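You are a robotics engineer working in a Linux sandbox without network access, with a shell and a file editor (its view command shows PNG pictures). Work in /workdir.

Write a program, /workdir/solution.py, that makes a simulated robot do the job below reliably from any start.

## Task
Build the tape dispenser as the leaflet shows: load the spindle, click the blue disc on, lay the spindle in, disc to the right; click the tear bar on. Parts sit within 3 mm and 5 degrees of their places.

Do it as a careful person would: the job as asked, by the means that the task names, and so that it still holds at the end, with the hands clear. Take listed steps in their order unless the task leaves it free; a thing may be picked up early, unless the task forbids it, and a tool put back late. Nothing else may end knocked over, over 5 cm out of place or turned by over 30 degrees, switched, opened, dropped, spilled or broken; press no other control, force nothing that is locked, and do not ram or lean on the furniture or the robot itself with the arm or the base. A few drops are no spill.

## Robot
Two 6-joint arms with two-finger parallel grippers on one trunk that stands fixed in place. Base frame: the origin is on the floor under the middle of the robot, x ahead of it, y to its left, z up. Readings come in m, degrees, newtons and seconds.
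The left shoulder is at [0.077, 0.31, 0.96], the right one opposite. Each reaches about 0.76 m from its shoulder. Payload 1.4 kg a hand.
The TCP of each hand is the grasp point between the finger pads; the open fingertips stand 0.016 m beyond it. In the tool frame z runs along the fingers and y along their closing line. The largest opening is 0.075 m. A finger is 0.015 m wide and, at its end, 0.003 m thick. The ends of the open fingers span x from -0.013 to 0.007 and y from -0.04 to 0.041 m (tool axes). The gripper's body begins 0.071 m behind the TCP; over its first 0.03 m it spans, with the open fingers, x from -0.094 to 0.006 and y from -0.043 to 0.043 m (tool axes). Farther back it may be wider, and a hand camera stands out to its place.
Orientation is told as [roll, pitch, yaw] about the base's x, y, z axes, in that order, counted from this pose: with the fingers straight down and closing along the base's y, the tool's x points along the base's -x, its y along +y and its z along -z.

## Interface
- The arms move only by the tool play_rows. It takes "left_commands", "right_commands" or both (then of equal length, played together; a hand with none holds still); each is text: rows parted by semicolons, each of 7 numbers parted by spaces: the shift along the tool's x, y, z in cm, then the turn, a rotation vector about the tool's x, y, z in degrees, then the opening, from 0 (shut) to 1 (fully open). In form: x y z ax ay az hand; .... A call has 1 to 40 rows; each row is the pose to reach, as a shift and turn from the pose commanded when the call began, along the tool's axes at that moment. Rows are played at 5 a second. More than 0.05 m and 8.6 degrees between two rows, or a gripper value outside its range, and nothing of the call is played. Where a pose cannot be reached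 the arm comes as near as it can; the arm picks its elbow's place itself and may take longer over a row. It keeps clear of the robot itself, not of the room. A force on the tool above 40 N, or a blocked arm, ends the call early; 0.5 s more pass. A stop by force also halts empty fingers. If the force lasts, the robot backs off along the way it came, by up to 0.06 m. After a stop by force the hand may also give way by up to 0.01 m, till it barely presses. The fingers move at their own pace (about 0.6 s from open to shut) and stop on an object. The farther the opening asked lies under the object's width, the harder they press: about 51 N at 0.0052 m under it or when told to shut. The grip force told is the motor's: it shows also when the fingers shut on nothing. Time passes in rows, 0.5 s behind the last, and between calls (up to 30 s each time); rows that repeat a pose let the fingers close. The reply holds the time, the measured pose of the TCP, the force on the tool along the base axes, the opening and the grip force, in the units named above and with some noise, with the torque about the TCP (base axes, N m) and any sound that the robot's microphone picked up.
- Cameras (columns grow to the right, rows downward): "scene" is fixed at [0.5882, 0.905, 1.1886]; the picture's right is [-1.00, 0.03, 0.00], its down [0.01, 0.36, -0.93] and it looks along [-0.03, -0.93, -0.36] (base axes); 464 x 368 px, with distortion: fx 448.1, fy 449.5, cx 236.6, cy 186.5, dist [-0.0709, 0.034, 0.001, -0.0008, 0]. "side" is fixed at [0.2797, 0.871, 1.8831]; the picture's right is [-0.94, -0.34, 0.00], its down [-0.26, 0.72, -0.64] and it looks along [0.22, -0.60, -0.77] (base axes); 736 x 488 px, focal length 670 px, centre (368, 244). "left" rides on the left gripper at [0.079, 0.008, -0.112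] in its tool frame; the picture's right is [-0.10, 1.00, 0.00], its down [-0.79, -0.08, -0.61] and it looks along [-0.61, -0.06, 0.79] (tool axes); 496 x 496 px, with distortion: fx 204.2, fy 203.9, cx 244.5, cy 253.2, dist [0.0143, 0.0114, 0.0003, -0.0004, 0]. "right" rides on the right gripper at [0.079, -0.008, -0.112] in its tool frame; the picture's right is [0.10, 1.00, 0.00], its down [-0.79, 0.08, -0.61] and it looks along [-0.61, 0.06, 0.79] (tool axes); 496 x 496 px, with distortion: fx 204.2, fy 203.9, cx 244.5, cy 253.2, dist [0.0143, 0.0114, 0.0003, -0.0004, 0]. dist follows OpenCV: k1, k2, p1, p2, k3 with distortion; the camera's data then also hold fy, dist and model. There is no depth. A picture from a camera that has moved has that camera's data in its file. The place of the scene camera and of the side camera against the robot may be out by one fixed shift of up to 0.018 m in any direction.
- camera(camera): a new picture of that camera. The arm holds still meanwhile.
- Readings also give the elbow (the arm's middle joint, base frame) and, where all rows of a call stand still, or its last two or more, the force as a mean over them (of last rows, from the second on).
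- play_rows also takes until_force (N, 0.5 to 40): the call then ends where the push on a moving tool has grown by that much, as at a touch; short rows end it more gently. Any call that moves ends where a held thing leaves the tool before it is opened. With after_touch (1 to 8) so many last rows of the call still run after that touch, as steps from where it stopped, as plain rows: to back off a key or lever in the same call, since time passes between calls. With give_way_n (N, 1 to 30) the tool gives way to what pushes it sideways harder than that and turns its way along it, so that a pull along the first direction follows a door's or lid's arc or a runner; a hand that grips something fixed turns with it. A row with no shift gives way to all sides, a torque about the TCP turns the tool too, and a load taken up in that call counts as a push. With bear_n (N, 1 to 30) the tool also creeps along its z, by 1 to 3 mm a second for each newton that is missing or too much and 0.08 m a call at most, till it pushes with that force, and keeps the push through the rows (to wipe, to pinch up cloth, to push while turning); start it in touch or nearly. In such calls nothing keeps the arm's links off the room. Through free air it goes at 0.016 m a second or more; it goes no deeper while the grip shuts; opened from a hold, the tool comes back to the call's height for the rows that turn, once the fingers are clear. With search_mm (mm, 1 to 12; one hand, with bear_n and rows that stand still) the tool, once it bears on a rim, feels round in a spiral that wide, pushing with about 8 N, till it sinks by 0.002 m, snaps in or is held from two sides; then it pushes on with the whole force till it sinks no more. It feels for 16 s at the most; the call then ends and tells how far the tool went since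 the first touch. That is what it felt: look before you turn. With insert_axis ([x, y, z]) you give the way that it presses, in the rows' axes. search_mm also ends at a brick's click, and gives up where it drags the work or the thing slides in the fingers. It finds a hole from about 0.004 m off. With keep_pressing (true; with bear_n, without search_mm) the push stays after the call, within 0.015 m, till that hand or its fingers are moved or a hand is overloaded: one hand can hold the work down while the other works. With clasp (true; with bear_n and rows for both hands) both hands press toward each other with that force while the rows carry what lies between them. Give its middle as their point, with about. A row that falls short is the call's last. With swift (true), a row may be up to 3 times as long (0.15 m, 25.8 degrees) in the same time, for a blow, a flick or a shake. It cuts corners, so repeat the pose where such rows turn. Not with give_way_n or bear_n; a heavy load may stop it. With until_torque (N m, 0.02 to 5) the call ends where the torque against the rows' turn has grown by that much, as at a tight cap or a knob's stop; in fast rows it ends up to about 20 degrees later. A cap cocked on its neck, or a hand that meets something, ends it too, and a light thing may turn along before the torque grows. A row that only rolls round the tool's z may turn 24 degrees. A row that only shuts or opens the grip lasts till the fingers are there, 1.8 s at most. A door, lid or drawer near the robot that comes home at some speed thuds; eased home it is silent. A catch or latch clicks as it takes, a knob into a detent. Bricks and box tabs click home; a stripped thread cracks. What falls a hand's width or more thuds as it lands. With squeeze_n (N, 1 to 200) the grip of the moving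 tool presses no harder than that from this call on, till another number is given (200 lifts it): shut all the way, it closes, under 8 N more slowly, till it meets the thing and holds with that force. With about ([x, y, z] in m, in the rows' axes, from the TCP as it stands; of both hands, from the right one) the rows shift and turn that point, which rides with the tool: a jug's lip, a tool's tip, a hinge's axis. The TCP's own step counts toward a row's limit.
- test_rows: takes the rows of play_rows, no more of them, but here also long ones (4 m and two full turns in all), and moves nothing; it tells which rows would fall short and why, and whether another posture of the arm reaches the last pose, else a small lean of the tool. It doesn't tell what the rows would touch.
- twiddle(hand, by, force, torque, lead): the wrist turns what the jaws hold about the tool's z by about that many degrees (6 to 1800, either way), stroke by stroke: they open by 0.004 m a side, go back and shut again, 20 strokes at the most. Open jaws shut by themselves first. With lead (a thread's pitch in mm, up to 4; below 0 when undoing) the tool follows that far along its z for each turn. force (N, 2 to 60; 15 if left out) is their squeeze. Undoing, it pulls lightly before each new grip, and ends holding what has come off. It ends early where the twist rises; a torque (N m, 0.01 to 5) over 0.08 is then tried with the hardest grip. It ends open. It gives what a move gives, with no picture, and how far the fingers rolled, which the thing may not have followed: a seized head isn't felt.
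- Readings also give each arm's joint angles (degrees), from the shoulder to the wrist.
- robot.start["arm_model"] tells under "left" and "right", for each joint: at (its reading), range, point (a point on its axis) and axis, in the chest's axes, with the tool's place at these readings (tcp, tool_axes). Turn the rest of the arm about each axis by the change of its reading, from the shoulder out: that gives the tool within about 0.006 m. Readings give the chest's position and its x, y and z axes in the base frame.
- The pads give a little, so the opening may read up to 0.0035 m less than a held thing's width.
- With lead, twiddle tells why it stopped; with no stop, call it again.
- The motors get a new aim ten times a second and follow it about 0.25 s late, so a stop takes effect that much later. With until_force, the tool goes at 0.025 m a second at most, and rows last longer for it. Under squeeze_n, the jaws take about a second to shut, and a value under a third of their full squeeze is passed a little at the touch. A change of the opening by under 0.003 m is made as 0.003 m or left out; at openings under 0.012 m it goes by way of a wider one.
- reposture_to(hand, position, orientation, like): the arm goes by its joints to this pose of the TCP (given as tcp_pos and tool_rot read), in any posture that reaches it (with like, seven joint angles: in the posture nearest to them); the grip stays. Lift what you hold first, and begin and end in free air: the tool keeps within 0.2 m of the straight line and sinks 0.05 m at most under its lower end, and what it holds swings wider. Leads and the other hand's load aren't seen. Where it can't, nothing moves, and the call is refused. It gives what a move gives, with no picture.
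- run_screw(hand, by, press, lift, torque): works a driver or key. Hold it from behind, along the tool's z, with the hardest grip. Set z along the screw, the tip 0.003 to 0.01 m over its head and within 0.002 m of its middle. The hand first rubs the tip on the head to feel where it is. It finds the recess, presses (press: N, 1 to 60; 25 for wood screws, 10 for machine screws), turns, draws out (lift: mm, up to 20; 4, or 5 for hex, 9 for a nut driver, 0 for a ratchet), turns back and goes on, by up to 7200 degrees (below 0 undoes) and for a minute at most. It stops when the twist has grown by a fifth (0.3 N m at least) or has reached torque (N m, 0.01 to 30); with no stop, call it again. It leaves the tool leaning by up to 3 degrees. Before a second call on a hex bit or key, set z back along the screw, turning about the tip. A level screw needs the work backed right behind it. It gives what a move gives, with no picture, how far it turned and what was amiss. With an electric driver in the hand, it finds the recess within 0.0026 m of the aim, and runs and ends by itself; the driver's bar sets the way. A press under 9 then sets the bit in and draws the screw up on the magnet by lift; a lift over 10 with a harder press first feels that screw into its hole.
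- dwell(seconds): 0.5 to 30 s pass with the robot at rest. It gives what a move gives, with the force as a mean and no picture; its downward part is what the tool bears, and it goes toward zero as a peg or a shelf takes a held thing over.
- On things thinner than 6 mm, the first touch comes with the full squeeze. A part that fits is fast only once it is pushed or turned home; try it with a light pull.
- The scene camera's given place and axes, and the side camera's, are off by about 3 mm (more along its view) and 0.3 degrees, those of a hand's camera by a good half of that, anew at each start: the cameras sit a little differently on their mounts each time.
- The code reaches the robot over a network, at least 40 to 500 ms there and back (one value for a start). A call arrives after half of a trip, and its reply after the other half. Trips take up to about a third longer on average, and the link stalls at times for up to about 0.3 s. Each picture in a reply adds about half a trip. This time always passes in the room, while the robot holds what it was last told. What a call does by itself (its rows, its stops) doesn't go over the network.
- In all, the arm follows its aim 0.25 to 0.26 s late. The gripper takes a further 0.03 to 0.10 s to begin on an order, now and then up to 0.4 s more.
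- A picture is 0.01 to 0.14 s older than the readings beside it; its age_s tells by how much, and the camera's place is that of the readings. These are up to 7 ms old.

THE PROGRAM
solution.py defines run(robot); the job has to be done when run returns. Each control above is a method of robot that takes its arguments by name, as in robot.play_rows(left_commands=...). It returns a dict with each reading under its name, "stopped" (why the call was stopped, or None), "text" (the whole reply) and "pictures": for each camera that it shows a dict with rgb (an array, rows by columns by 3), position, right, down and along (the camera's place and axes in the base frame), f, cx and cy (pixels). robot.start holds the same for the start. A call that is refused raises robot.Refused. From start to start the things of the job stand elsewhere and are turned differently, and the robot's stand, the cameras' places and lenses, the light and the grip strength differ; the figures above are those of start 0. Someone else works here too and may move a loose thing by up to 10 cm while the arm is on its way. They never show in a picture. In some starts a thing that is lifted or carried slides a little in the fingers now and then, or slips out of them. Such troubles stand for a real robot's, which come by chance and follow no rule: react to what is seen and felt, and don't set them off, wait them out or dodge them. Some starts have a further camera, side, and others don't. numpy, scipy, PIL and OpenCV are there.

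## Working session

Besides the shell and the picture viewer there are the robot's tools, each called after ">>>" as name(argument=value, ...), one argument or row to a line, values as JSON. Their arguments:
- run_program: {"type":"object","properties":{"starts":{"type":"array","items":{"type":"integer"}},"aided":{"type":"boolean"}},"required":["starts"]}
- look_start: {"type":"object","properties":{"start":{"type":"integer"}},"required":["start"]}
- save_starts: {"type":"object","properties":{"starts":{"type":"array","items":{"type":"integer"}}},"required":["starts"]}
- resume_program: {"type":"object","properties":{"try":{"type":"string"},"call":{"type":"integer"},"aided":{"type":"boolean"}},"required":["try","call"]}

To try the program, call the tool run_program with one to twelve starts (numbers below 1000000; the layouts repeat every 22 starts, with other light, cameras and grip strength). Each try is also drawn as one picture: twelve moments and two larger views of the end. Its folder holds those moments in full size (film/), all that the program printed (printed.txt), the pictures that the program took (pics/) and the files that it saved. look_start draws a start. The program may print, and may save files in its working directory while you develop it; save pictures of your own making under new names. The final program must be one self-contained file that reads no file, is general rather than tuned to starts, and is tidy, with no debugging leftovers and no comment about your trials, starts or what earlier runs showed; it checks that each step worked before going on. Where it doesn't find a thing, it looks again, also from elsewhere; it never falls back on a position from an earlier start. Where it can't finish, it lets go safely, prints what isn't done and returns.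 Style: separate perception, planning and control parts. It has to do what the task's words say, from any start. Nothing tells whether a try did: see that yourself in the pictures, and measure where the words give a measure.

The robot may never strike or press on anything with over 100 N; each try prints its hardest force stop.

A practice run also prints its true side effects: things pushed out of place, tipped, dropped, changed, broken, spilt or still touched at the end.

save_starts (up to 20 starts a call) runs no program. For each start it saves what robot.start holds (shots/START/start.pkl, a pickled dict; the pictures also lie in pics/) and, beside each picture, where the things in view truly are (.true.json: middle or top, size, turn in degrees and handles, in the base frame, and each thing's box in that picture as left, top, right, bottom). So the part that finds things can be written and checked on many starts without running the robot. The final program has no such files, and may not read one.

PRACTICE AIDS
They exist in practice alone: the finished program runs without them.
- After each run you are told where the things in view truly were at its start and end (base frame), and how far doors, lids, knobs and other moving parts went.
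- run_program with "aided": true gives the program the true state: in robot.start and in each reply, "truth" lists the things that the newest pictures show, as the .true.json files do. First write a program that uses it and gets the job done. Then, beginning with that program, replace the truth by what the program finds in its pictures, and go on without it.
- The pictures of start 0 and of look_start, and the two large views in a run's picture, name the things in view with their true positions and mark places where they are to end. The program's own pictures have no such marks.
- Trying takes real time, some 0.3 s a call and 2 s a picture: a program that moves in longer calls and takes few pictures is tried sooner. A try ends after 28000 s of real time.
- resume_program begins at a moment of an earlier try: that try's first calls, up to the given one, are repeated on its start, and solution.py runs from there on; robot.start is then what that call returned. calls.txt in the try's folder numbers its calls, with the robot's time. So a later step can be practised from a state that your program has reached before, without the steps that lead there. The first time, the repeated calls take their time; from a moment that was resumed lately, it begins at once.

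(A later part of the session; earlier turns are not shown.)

```bash
cd /workdir; cat src/e_finder.py src/c_filter.py
```

```text
class Guesser:
    """Suggests poses on the table for one kind of thing from the colours in a picture."""

    def __init__(self, view, table, kind, fixture, others):
        self.view, self.table, self.kind, self.fixture = view, table, kind, fixture
        own = view.colours[..., kind.colours].max(-1)
        ground = view.colours[..., [CLOTH] if fixture else [CLOTH, WOOD, GREEN]].max(-1)
        # 1 for the kind's colour, -1 for what it would lie on, a little under 0 for other known things
        self.evidence = np.where(view.render(others) | view.beyond, -0.01, own - ground).astype("f4")

    def spots(self, count):
        """Where the kind's colour gathers in a patch of about its size."""
        view, kind, radius = self.view, self.kind, self.kind.shape.radius
        spots, spokes = table_grid(radius / 6).reshape(-1, 3), turn(Z, np.arange(0, 360, 22.5))[:, :3, 0]

        def share(mask, *radii):
            ring = np.concatenate([spokes * radius * r for r in radii]) + apply(kind.rests[0], kind.shape.middle)
            pixels = view.project(apply(self.table, spots[:, None] + ring))
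            return (view.lookup(cv2.GaussianBlur(mask.astype("f4"), (0, 0), 1.5), pixels) * view.shows(pixels)).mean(1)

        score = share(self.evidence > 0.3, 0.15, 0.35, 0.5, 0.65) * share(self.evidence < 0, 1.1, 1.3, 1.6) ** 4
        for _ in range(count):
            if score.max() > 0.01:
                yield (best := spots[score.argmax()])
                score[np.linalg.norm(spots - best, axis=1) < 1.2 * radius] = 0

    def match(self, T):
        """Slides the silhouette of the kind at pose T over the evidence. Gives the best score and its pose."""
        view, table, shape = self.view, self.table, self.kind.shape
        outline = view.project(apply(table @ T, self.kind.outline))
        low, high = np.maximum(outline.min(0), -100), np.minimum(outline.max(0), view.size + 100)
        if (high - low).min() < 3:
            return 0, T
        step = np.sqrt(np.prod(high - low)) / 32
        gap = int(2 / step)
        border, slide = gap + 3, 24
        counts = ((high - low) / step).astype(int) + 2 * (border + slide) + 2
        grid = np.stack(np.meshgrid(*map(np.arange, counts)), -1) * step + low - (border + slide) * step
        inner = grid[slide:-slide, slide:-slide]
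        covered = view.cast([(shape, table @ T)], view.rays(inner.reshape(-1, 2)))[2] >= 0
        covered = covered.reshape(inner.shape[:2]).astype("f4")
        surround = np.subtract(*(cv2.dilate(covered, np.ones((2 * width + 1,) * 2)) for width in (border, gap)))
        patch = cv2.remap(self.evidence, grid.astype("f4"), None, cv2.INTER_LINEAR)
        scores = cv2.matchTemplate(patch, covered, cv2.TM_CCORR) / (covered.sum() + 1)
        scores -= 0.8 * cv2.matchTemplate(np.maximum(patch + 0.3, 0), surround, cv2.TM_CCORR) / (surround.sum() + 1)
        offset = (np.array(np.unravel_index(scores.argmax(), scores.shape))[::-1] - slide) * step
        middle, eye = apply(T, shape.middle[None]), inverse(table)[:3, 3]
        ray = view.rays(view.project(apply(table, middle)) + offset)[0] @ table[:3, :3]
        return scores.max(), pose(p=eye + ray * (middle[0, 2] - eye[2]) / min(ray[2], -0.05) - middle[0]) @ T

    def poses(self, spot):
        """The resting poses near a spot whose silhouettes fit best."""
        kind, rated, best = self.kind, [], []
        for rest in kind.rests:
            span = 360 / len(kind.symmetry) if abs(rest[2, 2]) > 0.99 else 360
            turns = pose(p=spot + (not self.fixture) * BOARD_TOP * MM * Z) @ turn(Z, np.arange(0, span, 15)) @ rest
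            rough = sorted(map(self.match, turns), key=lambda item: -item[0])
            rated += [self.match(T) for _, T in rough[:12 if self.fixture else 4]]
        rated.sort(key=lambda item: -item[0])
        for score, T in rated:
            inside = all(low < x < high for x, (low, high) in zip(T[:2, 3], WORK_AREA))
            if inside and score > max(0.1, 0.6 * rated[0][0]) and not any(self.alike(T, other) for other in best):
                best.append(T)
        return best[:4]

    def alike(self, a, b):
        gap = twist_of(inverse(a) @ b @ self.kind.symmetry)
        near = np.linalg.norm(gap[:, :3], axis=1) < max(0.02, self.kind.shape.radius / 3)
        return (near & (np.linalg.norm(gap[:, 3:], axis=1) < 25 * DEG)).any()


class Look:
    """Brings the scene up to date with one picture: follows known things and finds missing or moved ones."""

    ENOUGH_POINTS, DOUBTFUL, ABSENT, MOVED_BY = 20, 0.33, 0.15, 0.14

    def __init__(self, scene, picture, side):
        scene.read_arm(side, camera_pose(picture) @ inverse(scene.mounts[side]))
        self.scene, self.view = scene, View(picture, side, scene)
        self.fit, self.seen, self.missed = Fit(scene, self.view), set(), set()
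        self.fingers = scene.opening[side] > FULL_OPENING - MM

    def update(self, wanted, options=()):
        """Afterwards, seen and missed hold the things that were and weren't where the scene has them.

        options: things that may have settled anew, each with the poses on its parent that it may have, and their deviation.
        """
        scene, fit = self.scene, self.fit
        needed = {link for name in (*wanted, *scene.riders(self.view.side)) for link in [name] + scene.ancestors(name)}
        if options:
            self.align([name for name in scene.known() if name not in scene.riders(options[0][0])])
        for option in options:
            self.choose(*option)
        start = fit.save()
        self.align(scene.known())
        doubtful = [name for name in scene.known() if (name in wanted or not scene.built_in(name)) and self.doubted(name)]
        if doubtful:
            fit.restore(start)
            self.align([name for name in scene.known() if name not in doubtful])
        for name in sorted(doubtful, key=lambda name: (len(scene.ancestors(name)), name not in FIXTURES)):
            if self.doubted(name) and not (self.follow(name) or self.trace(name) if name in needed else self.moved(name)):
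                self.missed.add(name)
        for name in KINDS:
            if name in wanted and name not in scene.found:
                self.relocate(name)
        if "tear bar" in set(wanted) & scene.found - self.missed and scene.nodes["tear bar"].parent == "table":
            self.find_blade()
        fit.drop(self.missed)
        fit.run([name for name in scene.known() if name not in self.missed], 2, self.fingers)
        fit.commit()
        self.map_cloth()
        counts = {name: len(edges.points) for name, edges in fit.matched.items()}
        self.seen = {name for name in scene.known() if name not in self.missed
                     and sum(counts.get(rider, 0) for rider in scene.riders(name)) >= self.ENOUGH_POINTS}
        return self

    def map_cloth(self):
        scene, view = self.scene, self.view
        points = apply(scene.relative("table", view.camera), scene.cells)
        pixels = view.project(points)
        in_sight = (points[..., 2] > 0.05) & view.shows(pixels, 4) & ~view.lookup(view.hidden, pixels)
        cloth = in_sight & (view.lookup(view.colours, pixels)[..., CLOTH] > 0.5)
        scene.cloth |= cloth
        scene.top |= np.logical_or.accumulate(cloth & (scene.cells[..., 0] < scene.pose(view.camera)[0, 3]), 1)

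    def align(self, names):
        def vague(name):
            T = self.scene.relative(name, self.view.camera)
            blur = np.sqrt(np.trace(self.scene.uncertainty(name, self.view.camera)[:3, :3])) / np.linalg.norm(T[:3, 3])
            return blur > 0.025 and self.view.shows(self.view.project(T[:3, 3]))

        self.fit.run(names, 0 if any(map(vague, names)) else 1, self.fingers)

    def doubted(self, name):
        support = self.fit.support(self.scene.riders(name))
        return len(support) >= self.ENOUGH_POINTS and support.mean() < self.DOUBTFUL

    def sure(self, name):
        """Grey and black things need more proof than coloured ones, since much else looks like them."""
        support = self.fit.support(self.scene.riders(name))
        needed = 0.5 if name in FIXTURES or KINDS[name].colours[0] in (BLACK, GREY, CREAM) else 0.38
        return len(support) >= self.ENOUGH_POINTS and support.sum() > needed * (len(support) + 5)

    def merit(self, name):
        return np.sum(self.fit.support(self.scene.riders(name), creases=True) - 0.3)

    def follow(self, name):
        """Tries whether the thing has only shifted a little."""
        scene, fit, before = self.scene, self.fit, self.fit.save()
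        for stage, size in ((1, 5), (0, 15)):
            if scene.nodes[name].parent in SIDES:
                scene.slide(name, size / 2, size)
            else:
                scene.unsettle(name, size, size)
            fit.run(scene.riders(name), stage)
            if self.sure(name):
                return True
            fit.restore(before)
        return False

    def trace(self, name):
        """Looks for a thing that isn't where it was: swung in the fingers, or put elsewhere."""
        scene, fit, before = self.scene, self.fit, self.fit.save()
        if scene.nodes[name].parent not in SIDES:
            return self.relocate(name)
        self.choose(name, turn(Y, np.arange(-60, 61, 15)) @ scene.nodes[name].local, spread(4, 5))
        if not (found := self.sure(name)):
            fit.restore(before)
        return found

    def moved(self, name):
        """Looks nearby for a thing that isn't needed now, but only if it is plainly gone."""
        scene, support = self.scene, self.fit.support(self.scene.riders(name))
        gone = len(support) >= self.ENOUGH_POINTS * (4 if name in FIXTURES else 1) and support.mean() < self.ABSENT
        return gone and scene.nodes[name].parent == "table" and self.relocate(name, scene.pose(name)[:2, 3])

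    def choose(self, name, poses, deviation):
        scene, fit, rated = self.scene, self.fit, []
        before = fit.save()
        for T in poses:
            fit.restore(before)
            fit.put(name, scene.nodes[name].parent, T, deviation)
            fit.run(scene.riders(name))
            rated.append((self.merit(name), fit.save()))
        fit.restore(max(rated, key=lambda item: item[0])[1])

    def relocate(self, name, near=None):
        """Tries the thing wherever the colours suggest, or only near a spot, and keeps the best sure pose."""
        scene, fit, before, fixture = self.scene, self.fit, self.fit.save(), name in FIXTURES
        group = [name] + scene.riders(name)
        others = [body for other, body in fit.bodies().items() if other not in group and (fixture or other not in FIXTURES)]
        guesser = Guesser(self.view, scene.relative("table", self.view.camera), KINDS[name], fixture, others)
        fit.drop(group)
        fresh, best = fit.save(), (0, before)
        for spot in guesser.spots(2 if fixture else 4):
            for T in guesser.poses(spot) if near is None or np.linalg.norm(spot[:2] - near) < self.MOVED_BY else ():
                fit.restore(fresh)
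                fit.put(name, "table", T, slack(name, T, 20, 6))
                if name == "plate board":
                    self.fill_holder()
                fit.run(scene.riders(name), 0 if fixture else 1)
                if self.sure(name) and not self.taken(name) and (merit := self.merit(name)) > best[0]:
                    best = merit, fit.save()
        fit.restore(best[1])
        return best[1] is not before

    def taken(self, name):
        """Whether the thing would stand in the air, or in the place of another."""
        scene, T = self.scene, self.scene.relative(name, "table")
        middle = apply(T, KINDS[name].shape.middle)
        rivals = [other for other in scene.known() if (other in FIXTURES) == (name in FIXTURES) and other not in scene.riders(name)]
        gaps = [np.linalg.norm(apply(scene.relative(other, "table"), KINDS[other].shape.middle) - middle) for other in rivals]
        return abs(apply(T, KINDS[name].outline)[:, 2].min() - 0.012) > 0.035 or min(gaps, default=1) < 0.008

    def fill_holder(self):
        for name, side in zip(PLATES, (1, -1)):
            if name not in self.scene.found:
                self.fit.put(name, "plate board", shift(HOLDER_X * MM, side * HOLDER_Y * MM, BOARD_TOP * MM), spread(0.5, 1))

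    def teeth(self):
        """How strongly the picture ripples where the blade's teeth should be, less what a close view must show."""
        view, bodies, along = self.view, self.fit.bodies(), np.linspace(-30, 30, 90)
        points = apply(bodies["tear bar"][1], np.outer(along * MM, Y) + (BLADE_TOP - 1) * MM * Z)
        pixels = view.project(points)
        reach = view.cast(list(bodies.values()), view.rays(pixels))[0]
        in_sight = np.mean((reach > np.linalg.norm(points, axis=1) - 3 * MM) & view.shows(pixels))
        span = pixels[-1] - pixels[0]
        lines = pixels + np.arange(-2, 3)[:, None, None] * unit(span[::-1] * (1, -1))
        light = np.log(cv2.remap(view.rgb, lines.astype("f4"), None, cv2.INTER_CUBIC).clip(0) + 6)
        wave = np.hanning(len(along)) * np.exp(2j * np.pi * along / TOOTH)
        ripple = np.abs(wave @ (light - light.mean(1, keepdims=True))).max() * 4 / len(along)
        return ripple - 0.04 * in_sight * (np.linalg.norm(span) > 55)

    def find_blade(self):
        """The bar's outline is nearly the same on each long side, so the blade has to tell how it lies."""
        scene, fit, name = self.scene, self.fit, "tear bar"
        if len(fit.support([name])) < self.ENOUGH_POINTS or self.teeth() > 0.04:
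            return
        start, now = fit.save(), scene.nodes[name].local @ BAR_AXIS
        best = self.teeth() + 0.015, start
        level = pose(frame(now[:3, 1], Z, (1, 2)), now[:3, 3])
        for T in level @ turn(Y, [0, 90, -90]) @ inverse(BAR_AXIS):
            fit.restore(start)
            fit.put(name, "table", T, spread(4, (6, 2.5, 6)))
            fit.run([name])
            if not self.doubted(name) and (teeth := self.teeth()) > best[0]:
                best = teeth, fit.save()
        fit.restore(best[1])


# ======================================================================================
# Perception
# ======================================================================================

TABLE_HEIGHT = 0.75
WORK_AREA = (0.15, 0.68), (-0.56, 0.56)


def spread(shift_mm, turn_degrees):
    """Standard deviations of a twist."""
    return np.r_[np.broadcast_to(shift_mm, 3) * MM, np.broadcast_to(turn_degrees, 3) * DEG]


def slack(name, T, shift_mm, turn_degrees):
    """How far a thing at pose T may be off. The boards and the base stay flat on the table."""
    if name not in FIXTURES:
        return spread(shift_mm, turn_degrees)
    return np.kron(np.eye(2), np.abs(T[:3, :3].T)) @ spread((shift_mm, shift_mm, 0.2), (0.05, 0.05, turn_degrees))


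def table_grid(step):
    """Points on the table, in rows that run away from the robot."""
    return np.stack(np.meshgrid(*(np.arange(*span, step) for span in WORK_AREA), 0.0), -1)[:, :, 0]


def read_pose(reply, side):
    return tool_pose(reply[side + "_tcp_pos"], reply[side + "_tool_rot"])


def camera_pose(picture):
    axes = np.array([picture["right"], picture["down"], picture["along"]]).T
    return pose(Rotation.from_matrix(axes).as_matrix(), picture["position"])


class Node:
    """A frame that rides on its parent. Its error is a small twist in its own axes."""

    def __init__(self, parent, local, slot):
        self.parent, self.local, self.slot = parent, local, slot

    def basis(self):
        return np.eye(6)

    def nudge(self, step):
        self.local = self.local @ pose_of(step)


class Joints(Node):
    """The frame at the end of an arm. Its error is an offset in each joint's reading."""

    def __init__(self, parent, kinematics, slot):
        super().__init__(parent, pose(), slot)
        self.kinematics, self.angles, self.offsets = kinematics, np.zeros(6), np.zeros(6)

    def basis(self):
        jacobian = self.kinematics.jacobian(self.angles + self.offsets, self.local[:3, 3])
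        return np.kron(np.eye(2), self.local[:3, :3].T) @ jacobian

    def nudge(self, step):
        self.offsets = self.offsets + step
        self.local = self.kinematics.forward(self.angles + self.offsets)


class Scene:
    """Where the things, the hands and their cameras are, with one covariance for all (a Kalman filter)."""

    JOINT_OFFSET, ROOT, MOUNT = 2.5 * DEG, spread(2, 0.3), spread((1.2, 1.2, 2), 0.12)
    SAG, SAG_RANGE = spread(1.5, 0.3), 1.5  # what offsets don't explain, and over how many radians it changes
    BACKLASH = np.array([0.16, 0, 0, 0, 0.07, 0.06]) * DEG
    PLAY, FLEX = spread(0.6, 0.08), spread(0.25, 0.03)  # what changes with each move, and with each newton of push

    def __init__(self, start):
        self.nodes, self.found, self.opening = {}, set(), dict.fromkeys(SIDES, FULL_OPENING)
        self.kinematics = {side: Kinematics(start, side) for side in SIDES}
        self.mounts = {side: inverse(read_pose(start, side)) @ camera_pose(start["pictures"][side]) for side in SIDES}
        self.anchors = {}  # the held things, as their hands' cameras have them
        self.cells = table_grid(0.01)
        # Where the cloth has been seen, and where it surely lies on the table and doesn't hang over its front edge.
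        self.cloth, self.top = np.zeros((2,) + self.cells.shape[:2], bool)
        deviations = []

        def add(name, kind, parent, local, deviation):
            self.nodes[name] = kind(parent, local, slice(6 * len(self.nodes), 6 * len(self.nodes) + 6))
            deviations.append(np.broadcast_to(deviation, 6))

        add("table", Node, None, shift(z=TABLE_HEIGHT), spread((0, 0, 3), (0.1, 0.1, 0)))
        for side in SIDES:
            add(side + " root", Node, None, pose(), self.ROOT)
            add(side + " joints", Joints, side + " root", self.kinematics[side], self.JOINT_OFFSET)
            add(side + " sag", Node, side + " joints", pose(), self.SAG)
            add(side, Node, side + " sag", pose(), self.PLAY)
            add(side + " camera", Node, side, self.mounts[side], self.MOUNT)
        for name in KINDS:
            add(name, Node, "table", pose(), 0)
        self.covariance = np.diag(np.concatenate(deviations) ** 2)
        for side in SIDES:
            self.read_arm(side, read_pose(start, side))

    def pose(self, name):
        if name is None:
            return pose()
        return self.pose(self.nodes[name].parent) @ self.nodes[name].local

    def relative(self, name, to):
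        return inverse(self.pose(to)) @ self.pose(name)

    def ancestors(self, name):
        parent = self.nodes[name].parent
        return [] if parent is None else [parent] + self.ancestors(parent)

    def known(self):
        return [name for name in KINDS if self.found >= KINDS.keys() & {name, *self.ancestors(name)}]

    def riders(self, name):
        """The thing and all that rides on it."""
        return [other for other in self.known() if name in [other] + self.ancestors(other)]

    def built_in(self, name):
        return self.nodes[name].parent in ("base", "spindle")

    def sensitivity(self, name, to):
        """How the filter's errors add up to the error of one frame against another, in the first one's axes."""
        rows, own = np.zeros((6, len(self.covariance))), inverse(self.pose(name))
        for sign, end in ((1, name), (-1, to)):
            for link in [end] + self.ancestors(end):
                node = self.nodes[link]
                rows[:, node.slot] += sign * adjoint(own @ self.pose(link)) @ node.basis()
        return rows

    def uncertainty(self, name, to):
        rows = self.sensitivity(name, to)
        return rows @ self.covariance @ rows.T

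    def nudge(self, step):
        for node in self.nodes.values():
            node.nudge(step[node.slot])

    def save(self):
        return {name: dict(vars(node)) for name, node in self.nodes.items()}, self.covariance.copy(), set(self.found)

    def restore(self, saved):
        for name, values in saved[0].items():
            vars(self.nodes[name]).update(values)
        self.covariance, self.found = saved[1].copy(), set(saved[2])

    def read_arm(self, side, reading):
        """Takes the tool's pose as the motors read it. Gives the angles of the links, which trail the motors."""
        joints, sag, motors = self.nodes[side + " joints"], self.nodes[side + " sag"], self.kinematics[side].solve(reading)
        angles = np.clip(joints.angles, motors - self.BACKLASH, motors + self.BACKLASH)
        keep = np.exp(-np.linalg.norm(angles - joints.angles) / self.SAG_RANGE)
        joints.angles = angles
        joints.nudge(0)
        sag.local = pose_of(keep * twist_of(sag.local))
        self.covariance[sag.slot] *= keep
        self.covariance[:, sag.slot] *= keep
        self.loosen(side + " sag", self.SAG * np.sqrt(1 - keep**2))
        return angles

    def flex(self, side, push):
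        """After a move, the hand is a little off where the links should hold it, the more so under a downward push."""
        up = self.pose(side + " sag")[2, :3]
        self.put(side, side + " sag", pose(p=up * self.FLEX[2] * push), np.hypot(self.PLAY, self.FLEX * push))

    def angles_for(self, side, tool):
        """The joint angles at which the hand truly has this pose."""
        end = inverse(self.pose(side + " root")) @ tool @ inverse(self.nodes[side + " sag"].local)
        return self.kinematics[side].solve(end) - self.nodes[side + " joints"].offsets

    def hand_at(self, side, angles):
        end = self.kinematics[side].forward(angles + self.nodes[side + " joints"].offsets)
        return self.pose(side + " root") @ end @ self.nodes[side + " sag"].local

    def loosen(self, name, deviation, about=np.eye(4)):
        """The frame may have moved by about that much, at and along the axes of a pose on it."""
        slot, change = self.nodes[name].slot, adjoint(about) * deviation
        self.covariance[slot, slot] += change @ change.T

    def unsettle(self, name, shift_mm, turn_degrees):
        """The thing may have been nudged by about that much."""
        self.loosen(name, slack(name, self.pose(name), shift_mm, turn_degrees))

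    def slide(self, name, shift_mm, turn_degrees):
        """The held thing may have slid between the pads by about that much; a round one may also have rocked."""
        rock = 0.8 if KINDS[name].round else 0.2
        deviation = spread((shift_mm, rock / 2, shift_mm), (rock, turn_degrees, 1.5 * rock))
        self.loosen(name, deviation, self.relative(self.nodes[name].parent, name))

    def grasp(self, name, side, grip):
        """The fingers have shut on the thing and lined it up with their pads."""
        self.loosen(name, spread((0.6, 1.5, 0.6), (2, 1.2, 2)), self.relative(side, name))
        self.attach(name, side)
        rows = (adjoint(inverse(grip)) @ self.sensitivity(name, side))[1::2]
        self.constrain(rows, -twist_of(self.relative(name, side) @ grip)[1::2], spread(0.3, 0.8 if KINDS[name].round else 0.1)[1::2])
        self.anchors[side] = self.relative(name, side + " camera")

    def recall(self, name, side):
        """A held thing looks alike in every picture, so each is weighed against its place in the grip alone."""
        self.put(name, side + " camera", self.anchors[side], 0)
        self.attach(name, side)
        self.slide(name, 0.7, 1.5)

    def note_slip(self, name, side):
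        now, tool = self.relative(name, side + " camera"), self.relative(side, name)
        if differ(now @ tool, self.anchors[side] @ tool, 1.5 * MM, 2):
            self.anchors[side] = now

    def put(self, name, parent, local, deviation):
        """Starts a thing's estimate afresh."""
        node = self.nodes[name]
        node.parent, node.local = parent, local
        self.covariance[node.slot] = self.covariance[:, node.slot] = 0
        self.loosen(name, deviation)
        self.found.add(name)

    def attach(self, name, parent):
        """From now on the thing rides on this parent."""
        node, change = self.nodes[name], np.eye(len(self.covariance))
        change[node.slot] = self.sensitivity(name, parent)
        node.local, node.parent = self.relative(name, parent), parent
        self.covariance = change @ self.covariance @ change.T

    def constrain(self, rows, errors, deviations):
        """Takes in measurements: rows times the filter's error equal errors, within deviations."""
        gain = self.covariance @ rows.T
        gain = gain @ np.linalg.inv(rows @ gain + np.diag(np.square(deviations)))
        self.nudge(gain @ errors)
        self.covariance = self.covariance - gain @ rows @ self.covariance
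```

```bash
cd /workdir; cat src/f_planning.py; cat dev/harness.py dev/full.py dev/show.py dev/tr.py dev/t17.py dev/dl.py
```

```text
# ======================================================================================
# Planning
# ======================================================================================

Grip = namedtuple("Grip", "tool width opening cost")
Hold = namedtuple("Hold", "cost side grip")
# A long, narrow fit is entered by one of its ends, leaning, that far inside the seat's end and at first that deep.
Entry = namedtuple("Entry", "ends lean inset bite")
# A thing enters its seat from above by depth, aimed within some distance. It is safely in below the height
# "enough", and the fingers can take it down to "short". Left below "loose", the next part will push it home.
Seat = namedtuple("Seat", "parent local depth within enough short entry middle loose", defaults=[0, None, np.zeros(3), 0])

STAND_OFF, LIFT, HOVER = 0.055, 0.05, 0.025
PLATFORM_FRONT, PLATFORM_TOP = 150, 895
# The robot keeps these spheres about its gripper, camera and wrist (x, y, z, radius) off its own platform.
KEEP_OUT = np.array([(-30, 0, -60, 85), (84, 0, -115, 40), (-44, 0, -166, 50)]) * MM
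NO_HOLD = Hold(np.inf, None, None)


def grips(anchor, closing, approach, reach, width, gap, pitches=range(-60, 61, 10), cost=0.0):
    """Grips on a point of a thing (mm), pitched about the closing line. The fingers end that far beyond the point."""
    family = []
    for way, pitch in product((1, -1), pitches):
        along = FINGER_TIP - (reach - 7 * abs(np.sin(pitch * DEG))) / np.cos(pitch * DEG)
        tool = pose(frame(approach, way * closing, (2, 1)), np.array(anchor) * MM) @ turn(Y, pitch) @ shift(-MM, 0, -along * MM)
        family.append(Grip(tool, width * MM, min((width + 2 * gap) * MM, FULL_OPENING), cost + (pitch / 35) ** 2))
    return family


def pivots(anchor, closing, approach, reach, width, gap, pitches, cost):
    """Grips that swing about a point, with the fingertips that far past it."""
    upright = grips(anchor, closing, approach, reach, width, gap, [0], cost)
    pivot = shift(MM, 0, (FINGER_TIP - reach) * MM)
    return [grip._replace(tool=grip.tool @ pivot @ turn(Y, pitch) @ inverse(pivot)) for grip in upright for pitch in pitches]


ROLL_GRIPS = grips((43.2, 0, 6), X, -Z, 6, 10.5, 9)
PLATE_GRIPS = (grips((0, 0, 58), Y, -Z, 14, 8, 9) + grips((13, 0, 78), Y, -Z, 14, 8, 9, range(-55, 56, 10), cost=1)
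               + grips((0, 0, 30), X, -Y, 3, 56, 8, range(-60, 61, 10), cost=5))
GRIPS = {
    "first plate": PLATE_GRIPS,
    "second plate": PLATE_GRIPS,
    "spindle": grips((0, 0, 127), Y, -Z, 10, PIN, 16),
    "red roll": ROLL_GRIPS,
    "yellow roll": ROLL_GRIPS,
    "spacer": grips((42, 0, 3), X, -Z, 4.5, 8, 9),
    "disc": grips((0, 0, 10), Y, -Z, 5, 42, 9),
    "tear bar": grips((0, 0, 9), X, -Z, 6.5, 18, 10) + pivots((0, 0, 9), Y, -Z, 2, 70, 3, range(-120, 121, 10), 4),
    "reel": (grips((0, 0, 133), Y, -Z, 8, PIN, 16, (-60, -50, -40, -30, 30, 40, 50, 60))
             + grips((36, 0, 69.8), Z, -X, 9, 68.5, 4, (-20, 0, 20), cost=6)),
}

# Turns of a tool that points more or less down.
LEANING = np.array([turn(Z, way) @ turn(Y, lean) @ turn(Z, roll) @ pose(DOWN)
                    for way, lean, roll in product(range(0, 360, 30), (0, 12, 24, 32, 40, 48), range(0, 360, 30))])
LEANING_COST = (angle_between(LEANING[:, :3, 2], -Z) / 30) ** 2

RINGS = ("red roll", "spacer", "yellow roll")
# Where shut fingertips press a thing down that hangs above its place, in mm.
TAP_POINTS = {"red roll": (45, 0, 12), "spacer": (43.5, 0, 5), "yellow roll": (45, 0, 12), "tear bar": (0, 0, BAR_TOP)}
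TAP_POINTS |= dict.fromkeys(PLATES, (15, 0, PLATE_TOP))
# The ways in which a thing can be put down safely, unless that is upright.
STEADY = {"spindle": turn(X, [95]), "tear bar": turn(Y, [0, 90])} | dict.fromkeys(PLATES, turn(X, [0, 90]))


def ring_seat(foot, height, gripped, loose):
    depth = DRUM_TOP - foot
    short = depth - height + gripped + 1
    return Seat("spindle", shift(z=(foot + height / 2) * MM), depth * MM, 1.2 * MM, 0, short * MM, loose=loose * MM)


def slot_seat(y):
    return Seat("base", shift(SLOT_X * MM, y * MM, SLOT_FLOOR * MM), (BASE_TOP - SLOT_FLOOR) * MM, 0.7 * MM, 10 * MM, 2 * MM,
                Entry(np.outer((28 * MM, -28 * MM), X), 12, 5 * MM, 8.5 * MM))


REEL_MIDDLE = (KEY_FOOT + BOSS_TOP) / 2 * MM * Z
SEATS = {
    "socket": Seat("roll board", shift(*np.multiply(SOCKET, MM), (SOCKET_TOP - KEY_DEPTH - KEY_FOOT) * MM),
                   (KEY_DEPTH + KEY_FOOT) * MM, 0.8 * MM, (KEY_DEPTH + 6) * MM, loose=(KEY_DEPTH + 7) * MM),
    "left slot": slot_seat(SLOT_Y),
    "right slot": slot_seat(-SLOT_Y),
    "red roll": ring_seat(FLANGE_TOP, 24, 12, 12),
    "spacer": ring_seat(FLANGE_TOP + 24, 10, 6.5, 36),
    "yellow roll": ring_seat(FLANGE_TOP + 34, 24, 12, 4),
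    "boss": Seat("spindle", shift(z=DRUM_TOP * MM), (SPINDLE_TOP - DRUM_TOP) * MM, MM, 6 * MM, 3 * MM),
    "notches": Seat("base", shift(SLOT_X * MM, 0, (SLOT_FLOOR + NOTCH_FLOOR + PIN / 2) * MM) @ turn(X, 90) @ pose(p=-REEL_MIDDLE),
                    35 * MM, 1.2 * MM, 13 * MM, 0, Entry(np.outer(-44 * MM, Y), 5, 2 * MM, 8 * MM), REEL_MIDDLE),
    "ridge": Seat("base", shift(POST_X * MM, 0, POST_TOP * MM), (RIDGE_TOP - POST_TOP) * MM, 0.7 * MM, 4 * MM, 1.5 * MM,
                  Entry(np.outer((29 * MM, -29 * MM), Y), 10, -4 * MM, 6 * MM)),
}


def ways_in(name, parent):
    """The turns in which a thing may be held at its seat. Let go askew on the table, the tear bar drops flat."""
    if (name, parent) != ("tear bar", "table"):
        return KINDS[name].symmetry
    return (TWICE[:, None] @ BAR_AXIS @ turn(Y, [0, -25, 25]) @ inverse(BAR_AXIS)).reshape(-1, 4, 4)


def misfit(scene, name, seat):
    """How far the thing is off its seat, along the parent's axes; by how many degrees; and the seat's nearest pose."""
    kind, T = KINDS[name], scene.relative(name, seat.parent)
    goals = seat.local @ kind.symmetry
    turns = twist_of(inverse(goals) @ T)[:, 3:]
    k = np.linalg.norm(turns, axis=1).argmin()
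    return apply(T, seat.middle) - apply(goals[k], seat.middle), np.linalg.norm(turns[k, :2 if kind.round else 3]) / DEG, goals[k]


def entered(scene, name, seat):
    offset, degrees, _ = misfit(scene, name, seat)
    return np.linalg.norm(offset[:2]) < 8 * MM and -6 * MM < offset[2] < seat.depth + 3 * MM and degrees < 25


def seated(scene, name, seat):
    offset, degrees, _ = misfit(scene, name, seat)
    return np.linalg.norm(offset[:2]) < 3 * MM and abs(offset[2]) < 2.5 * MM and degrees < 4.5


def approach(tools, rise=LIFT):
    """For each tool pose, the poses on the way there along the fingers, and on the way up."""
    return np.stack([tools @ shift(z=-back) for back in (0, 0.01, 0.025, STAND_OFF)] + [shift(z=rise) @ tools], -3)


class Planner:
    """Chooses grips and paths that the arms can reach and that keep clear of the things and the room."""

    # The robot's platform and the other arm, where it is parked.
    ROBOT = {side: Shape().box(0, 0, 2 * PLATFORM_FRONT, 1000, 0, PLATFORM_TOP, GREY)
             .box(150, -SIGN[side] * 480, 330, 240, 1000, 1400, GREY) for side in SIDES}
    EASY, DETOUR = 9, 4  # a cost that needs no second thought, and the cost of putting a thing down on the way

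    def __init__(self, scene):
        self.scene = scene
        self.troubles = {side: [] for side in SIDES}  # postures in which something went wrong

    def gaps(self, side, angles, opening, load=(), ignore=()):
        """For each obstacle, the least room left to the arm and to what it carries at any of these joint angles."""
        scene = self.scene
        spheres = [hand_spheres(opening)]
        spheres += [np.insert(apply(scene.relative(name, side), KINDS[name].outline[::2]), 3, MM, 1) for name in load]
        spheres = np.concatenate(spheres)
        joints = scene.kinematics[side].chain(angles)[1]
        forearm = joints[:, 3:4] + np.linspace(0, 0.6, 4)[:, None] * (joints[:, 2:3] - joints[:, 3:4])
        points = np.concatenate([apply(scene.hand_at(side, angles), spheres[:, :3]), forearm], 1).reshape(-1, 3)
        radii = np.tile(np.r_[spheres[:, 3], [0.045] * 4], len(angles))
        height = points[:, 2] - scene.pose("table")[2, 3]
        back = max((apply(scene.pose(name), KINDS[name].outline)[:, 0].max() for name in scene.known()), default=0.55)
        gaps = {"table": (height - radii).min(), "leaflet": (back + 0.025 + 0.27 * height - points[:, 0] - radii).min()}
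        bodies = {name: (KINDS[name].shape, scene.pose(name)) for name in scene.known() if name not in (*load, *ignore)}
        for name, (shape, T) in (bodies | {"robot": (self.ROBOT[side], pose())}).items():
            local = apply(inverse(T), points)
            near = np.maximum(shape.low - local, local - shape.high).max(-1) - radii < 0.03
            gaps[name] = (shape.distance(local[near]) - radii[near]).min(initial=0.03)
        return gaps

    def postures(self, side, ways):
        """For each way of the tool, its joint angles and how awkward they are; infinite out of reach."""
        angles, bulk = self.scene.angles_for(side, ways), hand_spheres(0)[-8:]
        margin = self.scene.kinematics[side].margin(angles).min(-1)
        height = (apply(ways, bulk[:, :3])[..., 2] - bulk[:, 3]).min((-1, -2)) - TABLE_HEIGHT
        beyond = np.maximum(apply(ways, KEEP_OUT[:, :3])[..., ::2] - (PLATFORM_FRONT * MM, PLATFORM_TOP * MM), 0)
        room = (np.linalg.norm(beyond, axis=-1) - KEEP_OUT[:, 3]).min((-1, -2))
        strains = np.mean((angles[..., 4] / DEG / 50) ** 2 + (angles[..., 5] / DEG / 110) ** 2, -1)
        strains += (np.maximum(22 - margin, 0) / 10) ** 2 + (np.maximum(11 - margin, 0) / 2.5) ** 2
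        strains += (np.maximum(0.02 - room, 0) / 0.01) ** 2
        for trouble in self.troubles[side]:
            strains += 2 * np.exp(-((np.linalg.norm(angles - trouble, axis=-1).min(-1) / (20 * DEG)) ** 2))
        return angles, np.where((margin > 2) & (np.minimum(height, room) > 0), strains, np.inf)

    def stance(self, side, ways, opening, work, ignore=(), costs=0):
        """The cost and the number of the best of these ways of the tool.

        The fingers may come close to the work; from all else the arm had better keep a distance.
        """
        angles, strains = self.postures(side, ways)
        strains, best = strains + costs, (np.inf, 0)
        for k in np.argsort(strains):
            if strains[k] >= best[0]:
                break
            gaps = self.gaps(side, angles[k], opening, ignore=ignore)
            crowding = sum(max(1 - gap / (0.004 if name in work else 0.015), 0) ** 2 for name, gap in gaps.items())
            if min(gaps.values()) > 0:
                best = min(best, (strains[k] + 3 * crowding, k))
        return best

    def placing(self, name, hold, seat):
        """The best way into the seat with this hold: its cost, the thing's pose there, and the end that leads."""
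        goals, grip, parent, costs = seat.local @ ways_in(name, seat.parent), hold.grip, self.scene.pose(seat.parent), 0
        ends = seat.entry.ends if seat.entry else np.zeros((1, 3))
        goals, ends = np.repeat(goals, len(ends), 0), np.tile(ends, (len(goals), 1))
        ways = approach(shift(z=seat.short) @ parent @ goals @ grip.tool, seat.depth - seat.short + HOVER)
        if seat.entry:
            points, outward = apply(goals, seat.middle) + ends, unit(ends)
            leaning = turn(np.cross(Z, outward), seat.entry.lean) @ pose(p=-points) @ goals @ grip.tool
            mouth = [pose(p=points + seat.depth * Z + k * seat.entry.inset * outward) @ leaning for k in (-1, 1)]
            ways = np.concatenate([ways, parent @ np.stack(mouth, 1)], 1)
            costs = len(seat.entry.ends[1:]) * (1 - np.sum(outward * (goals @ grip.tool)[:, :3, 0], 1))  # best toward the camera
        cost, k = self.stance(hold.side, ways, min(grip.width + 0.008, FULL_OPENING), [seat.parent], self.scene.riders(name), costs)
        return cost, goals[k], ends[k]

    def pickings(self, name, family):
        """The best hold for each arm and each grip that can take the thing where it is."""
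        holds = []
        for grip, side in product(family, SIDES):
            tools = KINDS[name].symmetry @ grip.tool
            cost, k = self.stance(side, approach(self.scene.pose(name) @ tools), grip.opening, self.scene.riders(name) + ["table"])
            holds.append(Hold(grip.cost + cost, side, grip._replace(tool=tools[k])))
        return [hold for hold in holds if hold.cost < np.inf]

    def placings(self, name, family, seat):
        """Each hold, with what it costs to bring the thing into the seat with it."""
        holds = [Hold(grip.cost, side, grip) for grip, side in product(family, SIDES)]
        return [hold._replace(cost=hold.cost + self.placing(name, hold, seat)[0]) for hold in holds]

    def cheapest(self, name, holds, seat):
        """The hold that brings the thing into the seat at the least cost in all."""
        best = NO_HOLD
        for hold in sorted(holds, key=lambda hold: hold.cost):
            if hold.cost < best.cost and (cost := hold.cost + self.placing(name, hold, seat)[0]) < best.cost:
                best = hold._replace(cost=cost)
        return best

    def resting_places(self, name):
        """Seats on bare parts of the table in which the thing lies steadily."""
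        scene, spots = self.scene, table_grid(0.025).reshape(-1, 3)
        outline = np.concatenate([apply(scene.relative(rider, name), KINDS[rider].outline) for rider in scene.riders(name)])
        rests = STEADY.get(name, pose()[None]) @ pose(p=-KINDS[name].shape.middle)
        rests = shift(z=-apply(rests, outline)[..., 2].min(-1)) @ rests
        taken = [scene.cells[~(scene.cloth & scene.top)]]
        for other in set(scene.known()) - set(scene.riders(name)):
            shape, local = KINDS[other].shape, apply(scene.relative("table", other), scene.cells)
            taken.append(scene.cells[np.linalg.norm(local - np.clip(local, shape.low, shape.high), axis=-1) < 0.01])
        taken = KDTree(np.concatenate(taken)[:, :2])
        spots = spots[(taken.query(spots[:, :2])[0] > 0.025) & (np.abs(spots[:, :2]) < 0.47).all(1)]
        poses = (pose(p=spots)[:, None, None] @ turn(Z, np.arange(0, 360, 30))[:, None] @ rests).reshape(-1, 4, 4)
        poses = poses[taken.query(apply(poses, outline[::1 + len(outline) // 40])[..., :2])[0].min(-1) > 0.016]
        chosen = np.random.default_rng(0).permutation(len(poses))[:1200]
        return [Seat("table", T, HOVER, 3 * MM, 6 * MM, 2 * MM * (name == "tear bar")) for T in poses[chosen]]

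    def stopover(self, name, firsts, lasts=(), spare=()):
        """Where best to put the thing down with one of the first holds, so that it can go on to one of the last.

        Gives the first hold, with the cost of it all, and the place. The way on may have one more stopover.
        """
        places, best = self.resting_places(name) + list(spare), (NO_HOLD, None)
        if not places:
            return best
        rests = np.array([self.scene.pose(place.parent) @ place.local for place in places])
< truncated lines 252-311 >
....root - T[:3, 3]) * (1, 1, 0))
        options = kinematics.solve(pose(p=(level - T[2, 3]) * Z + np.outer(np.arange(0, 0.15, 0.01), inward)) @ T)
        return options[np.minimum(kinematics.margin(options), 3).argmax()]

    def route(self, side, start, goal, openings, load=()):
        """Joint angles to pass through: up as far as needed, across, and down. The fingers move on the way across."""
        kinematics, best = self.scene.kinematics[side], (-np.inf, np.array([start, goal]))

        def shortfall(a, b, opening, leeway):
            path = np.linspace(a, b, 2 + int(np.abs(b - a).max() / DEG / 1.5))
            gaps = self.gaps(side, path, opening, load)
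            return min(gap - min(leeway.get(name, 1) - 2 * MM, 0.02) for name, gap in gaps.items())

        first, last = (self.gaps(side, end[None], opening, load) for end, opening in zip((start, goal), openings))
        room = {name: min(first[name], last[name]) for name in ("robot", "leaflet")}
        for level in np.arange(0.78, 1.12, 0.03):
            corners = np.array([start, self.raised(side, start, level), self.raised(side, goal, level), goal])
            if kinematics.margin(corners[1:3]).min() >= min(0, kinematics.margin(corners[::3]).min()):
                worst = min(shortfall(*corners[:2], openings[0], first), shortfall(*corners[2:], openings[1], last),
                            *(shortfall(*corners[1:3], opening, room) for opening in set(openings)))
                if worst > best[0] + 0.1 * MM:
                    best = worst, corners
                if worst >= 0:
                    break
        return best[1]


# ---- development harness ----
import pickle as _pickle, time as _time, traceback as _tb, os as _os, sys as _sys, io as _io
np.set_printoptions(precision=1, suppress=True, linewidth=200)
_U = np.array([1000] * 3 + [1 / DEG] * 3)
_LOG = open('dev.txt', 'w')
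def say(*a): print(*a, file=_LOG, flush=True)
class Recorder:
    def __init__(s, robot, first=0):
        s._r = robot; s.start = robot.start; s.Refused = robot.Refused; s.n = first; s.truth = {}; s.last = None
    def __getattr__(s, name):
        f = getattr(s._r, name)
        def call(**kw):
            s.n += 1
            try: rep = f(**kw)
            except s.Refused as e:
                say(s.n, name, 'REFUSED', e); raise
            s.last = rep
            if name == 'camera': s.truth = rep.get('truth') or {}
            else:
                extra = {k: v for k, v in rep.items() if not k.startswith(('left', 'right', 'chest', 'text', 'truth', 'pictures', 'time_s', 'stops so far', 'stopped ')) and v}
                if extra: say('   !', s.n, str(extra).split(' (the readings')[0])
            return rep
        return call
_CLASSES = {}
class _P(_pickle.Pickler):
    def persistent_id(s, o):
        if isinstance(o, Recorder): return 'robot'
        if isinstance(o, type) and globals().get(o.__name__) is o and o.__module__ == Scene.__module__: return 'class ' + o.__name__
    def reducer_override(s, o):
        if not isinstance(o, (type, Recorder)) and globals().get(type(o).__name__) is type(o) and type(o).__module__ == Scene.__module__:
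            if isinstance(o, tuple): return type(o), tuple(o)
            import copyreg; return copyreg._reconstructor, (type(o), object, None), dict(vars(o))
        return NotImplemented
def dump(o, name):
    with open(name, 'wb') as f: _P(f).dump(o)
def load(name, robot=None):
    class Un(_pickle.Unpickler):
        def persistent_load(s, i): return robot if i == 'robot' else globals()[i[6:]]
    return Un(open(name, 'rb')).load()
def checkpoint(H, tag, **more):
    dump((H, more), 'ck_%03d.pkl' % H.robot.n); say('CHECKPOINT', H.robot.n, tag)
_look = Hands.look
def _dev_look(self, arm, *wanted, **kw):
    _os.makedirs('looks', exist_ok=True); before = _io.BytesIO(); _P(before).dump(self.scene); t = _time.time()
    L = _look(self, arm, *wanted, **kw); n = self.robot.n
    dump((before.getvalue(), self.robot.last['pictures'][arm.side], arm.side, wanted, self.scene, self.robot.truth), 'looks/%03d.pkl' % n); dump(kw, 'looks/%03d.opt' % n)
    sup = {m: L.fit.support(self.scene.riders(m)) for m in (*wanted, *self.held(arm)[:1]) if m in self.scene.found} if len(wanted) < 4 else {}
    say('%3d look %s %.1fs' % (n, arm.side[0], _time.time() - t), ' '.join('%s %d/%.2f' % (m, len(v), v.mean() if len(v) else 0) for m, v in sup.items()), 'MISSED %s' % L.missed if L.missed else '',
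        *[truth_of(self, m) for m in (self.held(arm) or wanted)[:1]])
    return L
Hands.look = _dev_look
_move = Arm.move
def _dev_move(self, corners, *a, **k):
    try: return _move(self, corners, *a, **k)
    finally:
        say('%3d move %s' % (self.robot.n, self.side[0]), 'at', self.pose[:3, 3] * 1000, 'miss', self.miss(self.scene.hand_at(self.side, corners[-1])) * _U, 'F', self.force, 'w %.1f' % (self.width * 1000))
Arm.move = _dev_move
def off(H, name, parent, goal):
    sc = H.scene; T = sc.relative(name, parent); G = sc.pose(parent)
    d = twist_of(inverse(goal) @ T); R = goal[:3, :3]; sd = np.sqrt(np.diag(sc.uncertainty(name, parent)))
    return 'off %s sd %s' % (np.r_[R @ d[:3], R @ d[3:]] * _U, sd * _U)
def true(H, word): return [(t['centre'], t['yaw'], t['tilt']) for t in (H.robot.truth['things'] if isinstance(H.robot.truth, dict) and H.robot.truth else H.robot.truth) if t['name'] == word]
def resume(robot, run, n):
    import glob
    robot = Recorder(robot, n); H, more = load(glob.glob('/workdir/runs/%s*/ck_%03d.pkl' % (run, n))[0], robot); return H, more
def brief(rep): return ' / '.join(l for l in rep['text'].split('\n') if not l.startswith(('left', 'right', 'chest', 'truth')))[:600]
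def inspect(H, arm, name, point, views, at=(0.40, 0.0, 0.97)):
    """Holds a point of the thing in front of the other hand's camera. views: (azimuth, elevation, range) of the camera."""
    sc = H.scene; other = H.arms[SIDES[arm.side == 'left']]; at = np.array(at)
    T = pose(p=at - apply(sc.pose(name), np.array(point) * MM)) @ arm.pose; H.travel(arm, sc.angles_for(arm.side, T))
    own = apply(arm.pose, hand_spheres(arm.width)[:, :3]); rad = hand_spheres(arm.width)[:, 3]
    own = np.r_[own, apply(sc.pose(name), KINDS[name].outline)]; rad = np.r_[rad, np.zeros(len(KINDS[name].outline))]
    S = hand_spheres(FULL_OPENING); other.synchronise()
    for az, el, r in views:
        d = rotation(az * SIGN[other.side] * DEG * Z) @ np.array([np.cos(el * DEG), 0, np.sin(el * DEG)]); best = (-9, None)
        for spin, off_axis in product(range(0, 360, 15), (20, 30, 38)):
            cam = pose(frame(-d, Z, (2, 1)), at + r * d) @ turn(Z, spin) @ turn(X, -off_axis); tool = cam @ inverse(sc.mounts[other.side])
            q = sc.angles_for(other.side, tool); P = apply(tool, S[:, :3])
            gap = (np.linalg.norm(P[:, None] - own, axis=2) - rad - S[:, 3:]).min()
            score = min(other.kinematics.margin(q) / 15, gap / 0.04, min(H.planner.gaps(other.side, q[None], FULL_OPENING).values()) / 0.03)
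            if score > best[0]: best = score, q, tool
        say('inspect', az, el, r, best[0])
        if best[0] > 0.4:
            other.glide([sc.angles_for(other.side, pose(p=0.08 * d) @ best[2])]); other.glide([best[1]]); H.look(other); other.glide([sc.angles_for(other.side, pose(p=0.08 * d) @ best[2])])
    H.station(other, H.PARK)

_go = Fitting.go; _flook = Fitting.look
def _fit_say(f, tag):
    d = twist_of(f.scene.relative(f.name, f.seat.parent) @ inverse(f.goal)); say('%3d   %s' % (f.arm.robot.n, tag), 'off', f.offset() * 1000, 'rot', d[3:] / DEG, 'F', f.arm.force)
def _dev_go(f, height, *a, **k):
    Arm.move = _move
    try: _go(f, height, *a, **k)
    finally: Arm.move = _dev_move; _fit_say(f, 'go %.1f' % (height * 1000))
def _dev_flook(f):
    _flook(f); _fit_say(f, 'seen')
Fitting.go = _dev_go; Fitting.look = _dev_flook
_QUIET = [True]
def _dev_move(self, corners, *a, **k):
    try: return _move(self, corners, *a, **k)
    finally:
        if not _QUIET[0]: say('%3d move %s' % (self.robot.n, self.side[0]), 'at', self.pose[:3, 3] * 1000, 'miss', self.miss(self.scene.hand_at(self.side, corners[-1])) * _U, 'F', self.force, 'w %.1f' % (self.width * 1000))
Arm.move = _dev_move
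_PEEK = [False]; _WORD = {'first plate': 'side plate', 'second plate': 'side plate', 'spindle': 'tape spindle', 'red roll': 'red tape roll', 'yellow roll': 'yellow tape roll', 'spacer': 'spacer ring', 'disc': 'blue end disc', 'tear bar': 'tear bar'}

def truth_of(H, name):
    sc = H.scene; tr = H.robot.truth; tr = tr['things'] if isinstance(tr, dict) and tr else tr
    if name not in _WORD or name not in sc.found: return ''
    T = sc.pose(name); mid = apply(T, np.array([0, 0, 0.0075]) if name == 'tear bar' else KINDS[name].shape.middle)
    t = min((t for t in tr if t['name'] == _WORD[name]), key=lambda t: np.linalg.norm(t['centre'] - mid), default=None)
    return '' if t is None else 'true-est %s low %.0f tilt %s/%.0f' % ((t['centre'] - mid) * 1000, t['foot_top_z'][0] * 1000, t['tilt'], angle_between(T[:3, 2], Z))


_advance = Job.advance
def _dev_advance(J, step):
    J.attempts[step] -= 1; checkpoint(J.hands, 'STEP %s #%d t=%.0fs' % (step, J.attempts[step], _time.time() - _T0), job=J); J.attempts[step] += 1
    _advance(J, step)
Job.advance = _dev_advance; _T0 = _time.time()
_plan = Job.plan
def _dev_plan(J, step):
    name, hold, place = r = _plan(J, step)
    say('PLAN', name, hold.side, 'cost %.1f' % hold.cost, hold.side and 'pitch %.0f w %.0f' % (angle_between(hold.grip.tool[:3, 2], -Z), hold.grip.width * 1000), '' if place is SEATS[step] or place is None else 'via %s %s' % (place.parent, place.local[:3, 3] * 1000))
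    return r
Job.plan = _dev_plan
_inspect = Hands.inspect
def _dev_inspect(H, arm, name, seat, goal, height):
    _l = H.look
    def look(*a, **k):
        del H.look
        r = _l(*a, **k); o, d, _ = misfit(H.scene, name, seat); say('INSPECT', name, o * 1000, '%.0f' % d, *(['sp %.0f' % (misfit(H.scene, 'spindle', SEATS['socket'])[0][2] * 1000)] if seat.parent == 'spindle' else [])); return r
    H.look = look
    try: _inspect(H, arm, name, seat, goal, height)
    finally: vars(H).pop('look', None)
Hands.inspect = _dev_inspect
_recover = Hands.recover
def _dev_recover(H): say('SETBACK', _sys.exc_info()[1]); _recover(H)
Hands.recover = _dev_recover
_press = Arm.press
def _dev_press(arm, tool):
    _QUIET[0] = False
    try: _press(arm, tool)
    finally: _QUIET[0] = True
Arm.press = _dev_press
def resume_job(robot, run, n):
    H, more = resume(robot, run, n); J = more['job']; _survey = H.survey
    J.build()
    if not J.undone(): J.attempt(H.survey, ("base", "spindle", "tear bar", *PLATES), 2); J.build()
    for arm in 2 * list(H.arms.values()): J.attempt(J.clear, arm)
    print('undone', J.undone())
def run(robot):
    Job.ATTEMPTS = 7; Fitting.TRIES = 7
    try: Job(Recorder(robot)).run()
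    except Exception: _tb.print_exc()
    say('END t=%.0fs' % (_time.time() - _T0))
# show.py RUN half scale cols n1 n2 ...   (n with r = raw, n@name = centred on thing)
from dl import *
R=rundir(sys.argv[1]); half=int(sys.argv[2]); s=float(sys.argv[3]); cols=int(sys.argv[4]); ims=[]
for a in sys.argv[5:]:
    a,_,at=a.partition('@'); raw=a.endswith('r'); n=int(a.rstrip('r'))
    before,p,side,wanted,sc,tr=load(f'{R}/looks/{n:03d}.pkl'); v=View(p,side,sc); fit=Fit(sc,v)
    if at:
        at,*loc=at.split(','); nm=[k for k in KINDS if at in k][0]; c=v.project(apply(sc.relative(nm,v.camera),np.array(loc,float)*MM if loc else KINDS[nm].shape.middle))
    else: c=v.project(apply(sc.relative(side,v.camera),np.array([0,0,0.04])))
    x,y=np.clip(c-half,0,496-2*half).astype(int); box=(x,y,x+2*half,y+2*half)
    ims.append(label(np.clip(crop(v.rgb,box,s)*1.2,0,255).astype('u1'),a) if raw else overlay(fit,box,s,a,1.2))
save('a',grid(ims,cols))
from dl import *
R=rundir(sys.argv[1]); last=None
for f in sorted(glob.glob(R+'/looks/*.pkl')):
    n=int(f[-7:-4])
    if not int(sys.argv[3])<=n<=int(sys.argv[4]): continue
    tr=load(f)[5]; tr=tr['things'] if isinstance(tr,dict) and tr else tr
    s=' '.join('%s y%d t%d'%((np.array(t['centre'])*1000).round().astype(int),t['yaw'],t['tilt']) for t in tr if sys.argv[2] in t['name'])
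    if s and s!=last: print(n,s,end=' | '); last=s
print()
from dl import *
R=rundir(sys.argv[1]); nm,seat=sys.argv[2:4]
for f in sorted(glob.glob(R+'/looks/*.pkl')):
    n=int(f[-7:-4])
    if not int(sys.argv[4])<=n<=int(sys.argv[5]): continue
    before,p,side,wanted,sc,tr=load(f); o,d,_=misfit(sc,nm,SEATS[seat]); print(n,side[0],sc.nodes[nm].parent,(o*1000).round(1),'%.1f'%d,end=' | ')
import sys, glob, pickle, types, time
sys.path.insert(0,'/workdir')
import lib
from lib import save, grid, label, crop
exec(compile(''.join(open(f).read() for f in sorted(glob.glob('/workdir/src/*.py'))),'/workdir/v/all.py','exec'))
open('/workdir/v/all.py','w').write(''.join(open(f).read() for f in sorted(glob.glob('/workdir/src/*.py'))))
np.set_printoptions(precision=2,suppress=True,linewidth=200)
U=np.array([1000]*3+[1/DEG]*3)
def survey(i): return pickle.load(open(glob.glob(f'/workdir/runs/00[78]_start{i}/log.pkl')[0],'rb'))
def pics(L): return [list(r['pictures'].items())[0] for n,k,r in L if n=='camera']
TN={'dispenser base':('base',.0485),'side plate board':('plate board',.012),'tape roll board':('roll board',.022),'side plate':('plate',.0465),'blue end disc':('disc',.007),'red tape roll':('red roll',0),'yellow tape roll':('yellow roll',0),'spacer ring':('spacer',0),'tape spindle':('spindle',.0695),'tear bar':('tear bar',.0075)}
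def true_poses(tr):
    out={}
    for t in tr:
        if t['name'] in TN:
            n,h=TN[t['name']]
            if n=='plate': n='second plate' if 'first plate' in out else 'first plate'
            R=turn(Z,t['yaw']+90)
            if n=='tear bar' and t['tilt']>60: R=R@turn(Y,90)
            T=pose(p=t['centre'])@R@shift(z=-h)
            if n in FIXTURES: T[2,3]=0.75
            out[n]=(T,t['tilt'])
    return out
def overlay(fit,box=None,s=1,text='',gain=1):
    v=fit.view; box=box or (0,0,*v.size); im=np.clip(crop(v.rgb,box,s)*gain,0,255).astype('u1'); B=fit.bodies()
    for e in [fit.edges(n,B,True) for n in B if n in KINDS]+([fit.finger_edges()] if fit.scene.opening[v.side]>0.074 else []):
        for p,a,b in zip((e.pixels-box[:2]+.5)*s-.5,e.behind,e.ahead):
            cv2.circle(im,tuple(np.round(p*8).astype(int)),4 if s<2 else 7,(0,255,255) if a!=b else (255,0,255),-1,cv2.LINE_AA,3)
    return label(im,text)
def set_arm(sc,side,p): sc.read_arm(side,camera_pose(p)@inverse(sc.mounts[side]))
new_scene=Scene
import io
def load(f):
    class Un(pickle.Unpickler):
        def persistent_load(s,i): return None if i=='robot' else globals()[i[6:]]
    return Un(io.BytesIO(f) if isinstance(f,bytes) else open(f,'rb')).load()
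def rundir(r): return sorted(glob.glob(f'/workdir/runs/{r}*'))[-1] if r!='.' else sorted(glob.glob('/workdir/runs/*'))[-1]
```

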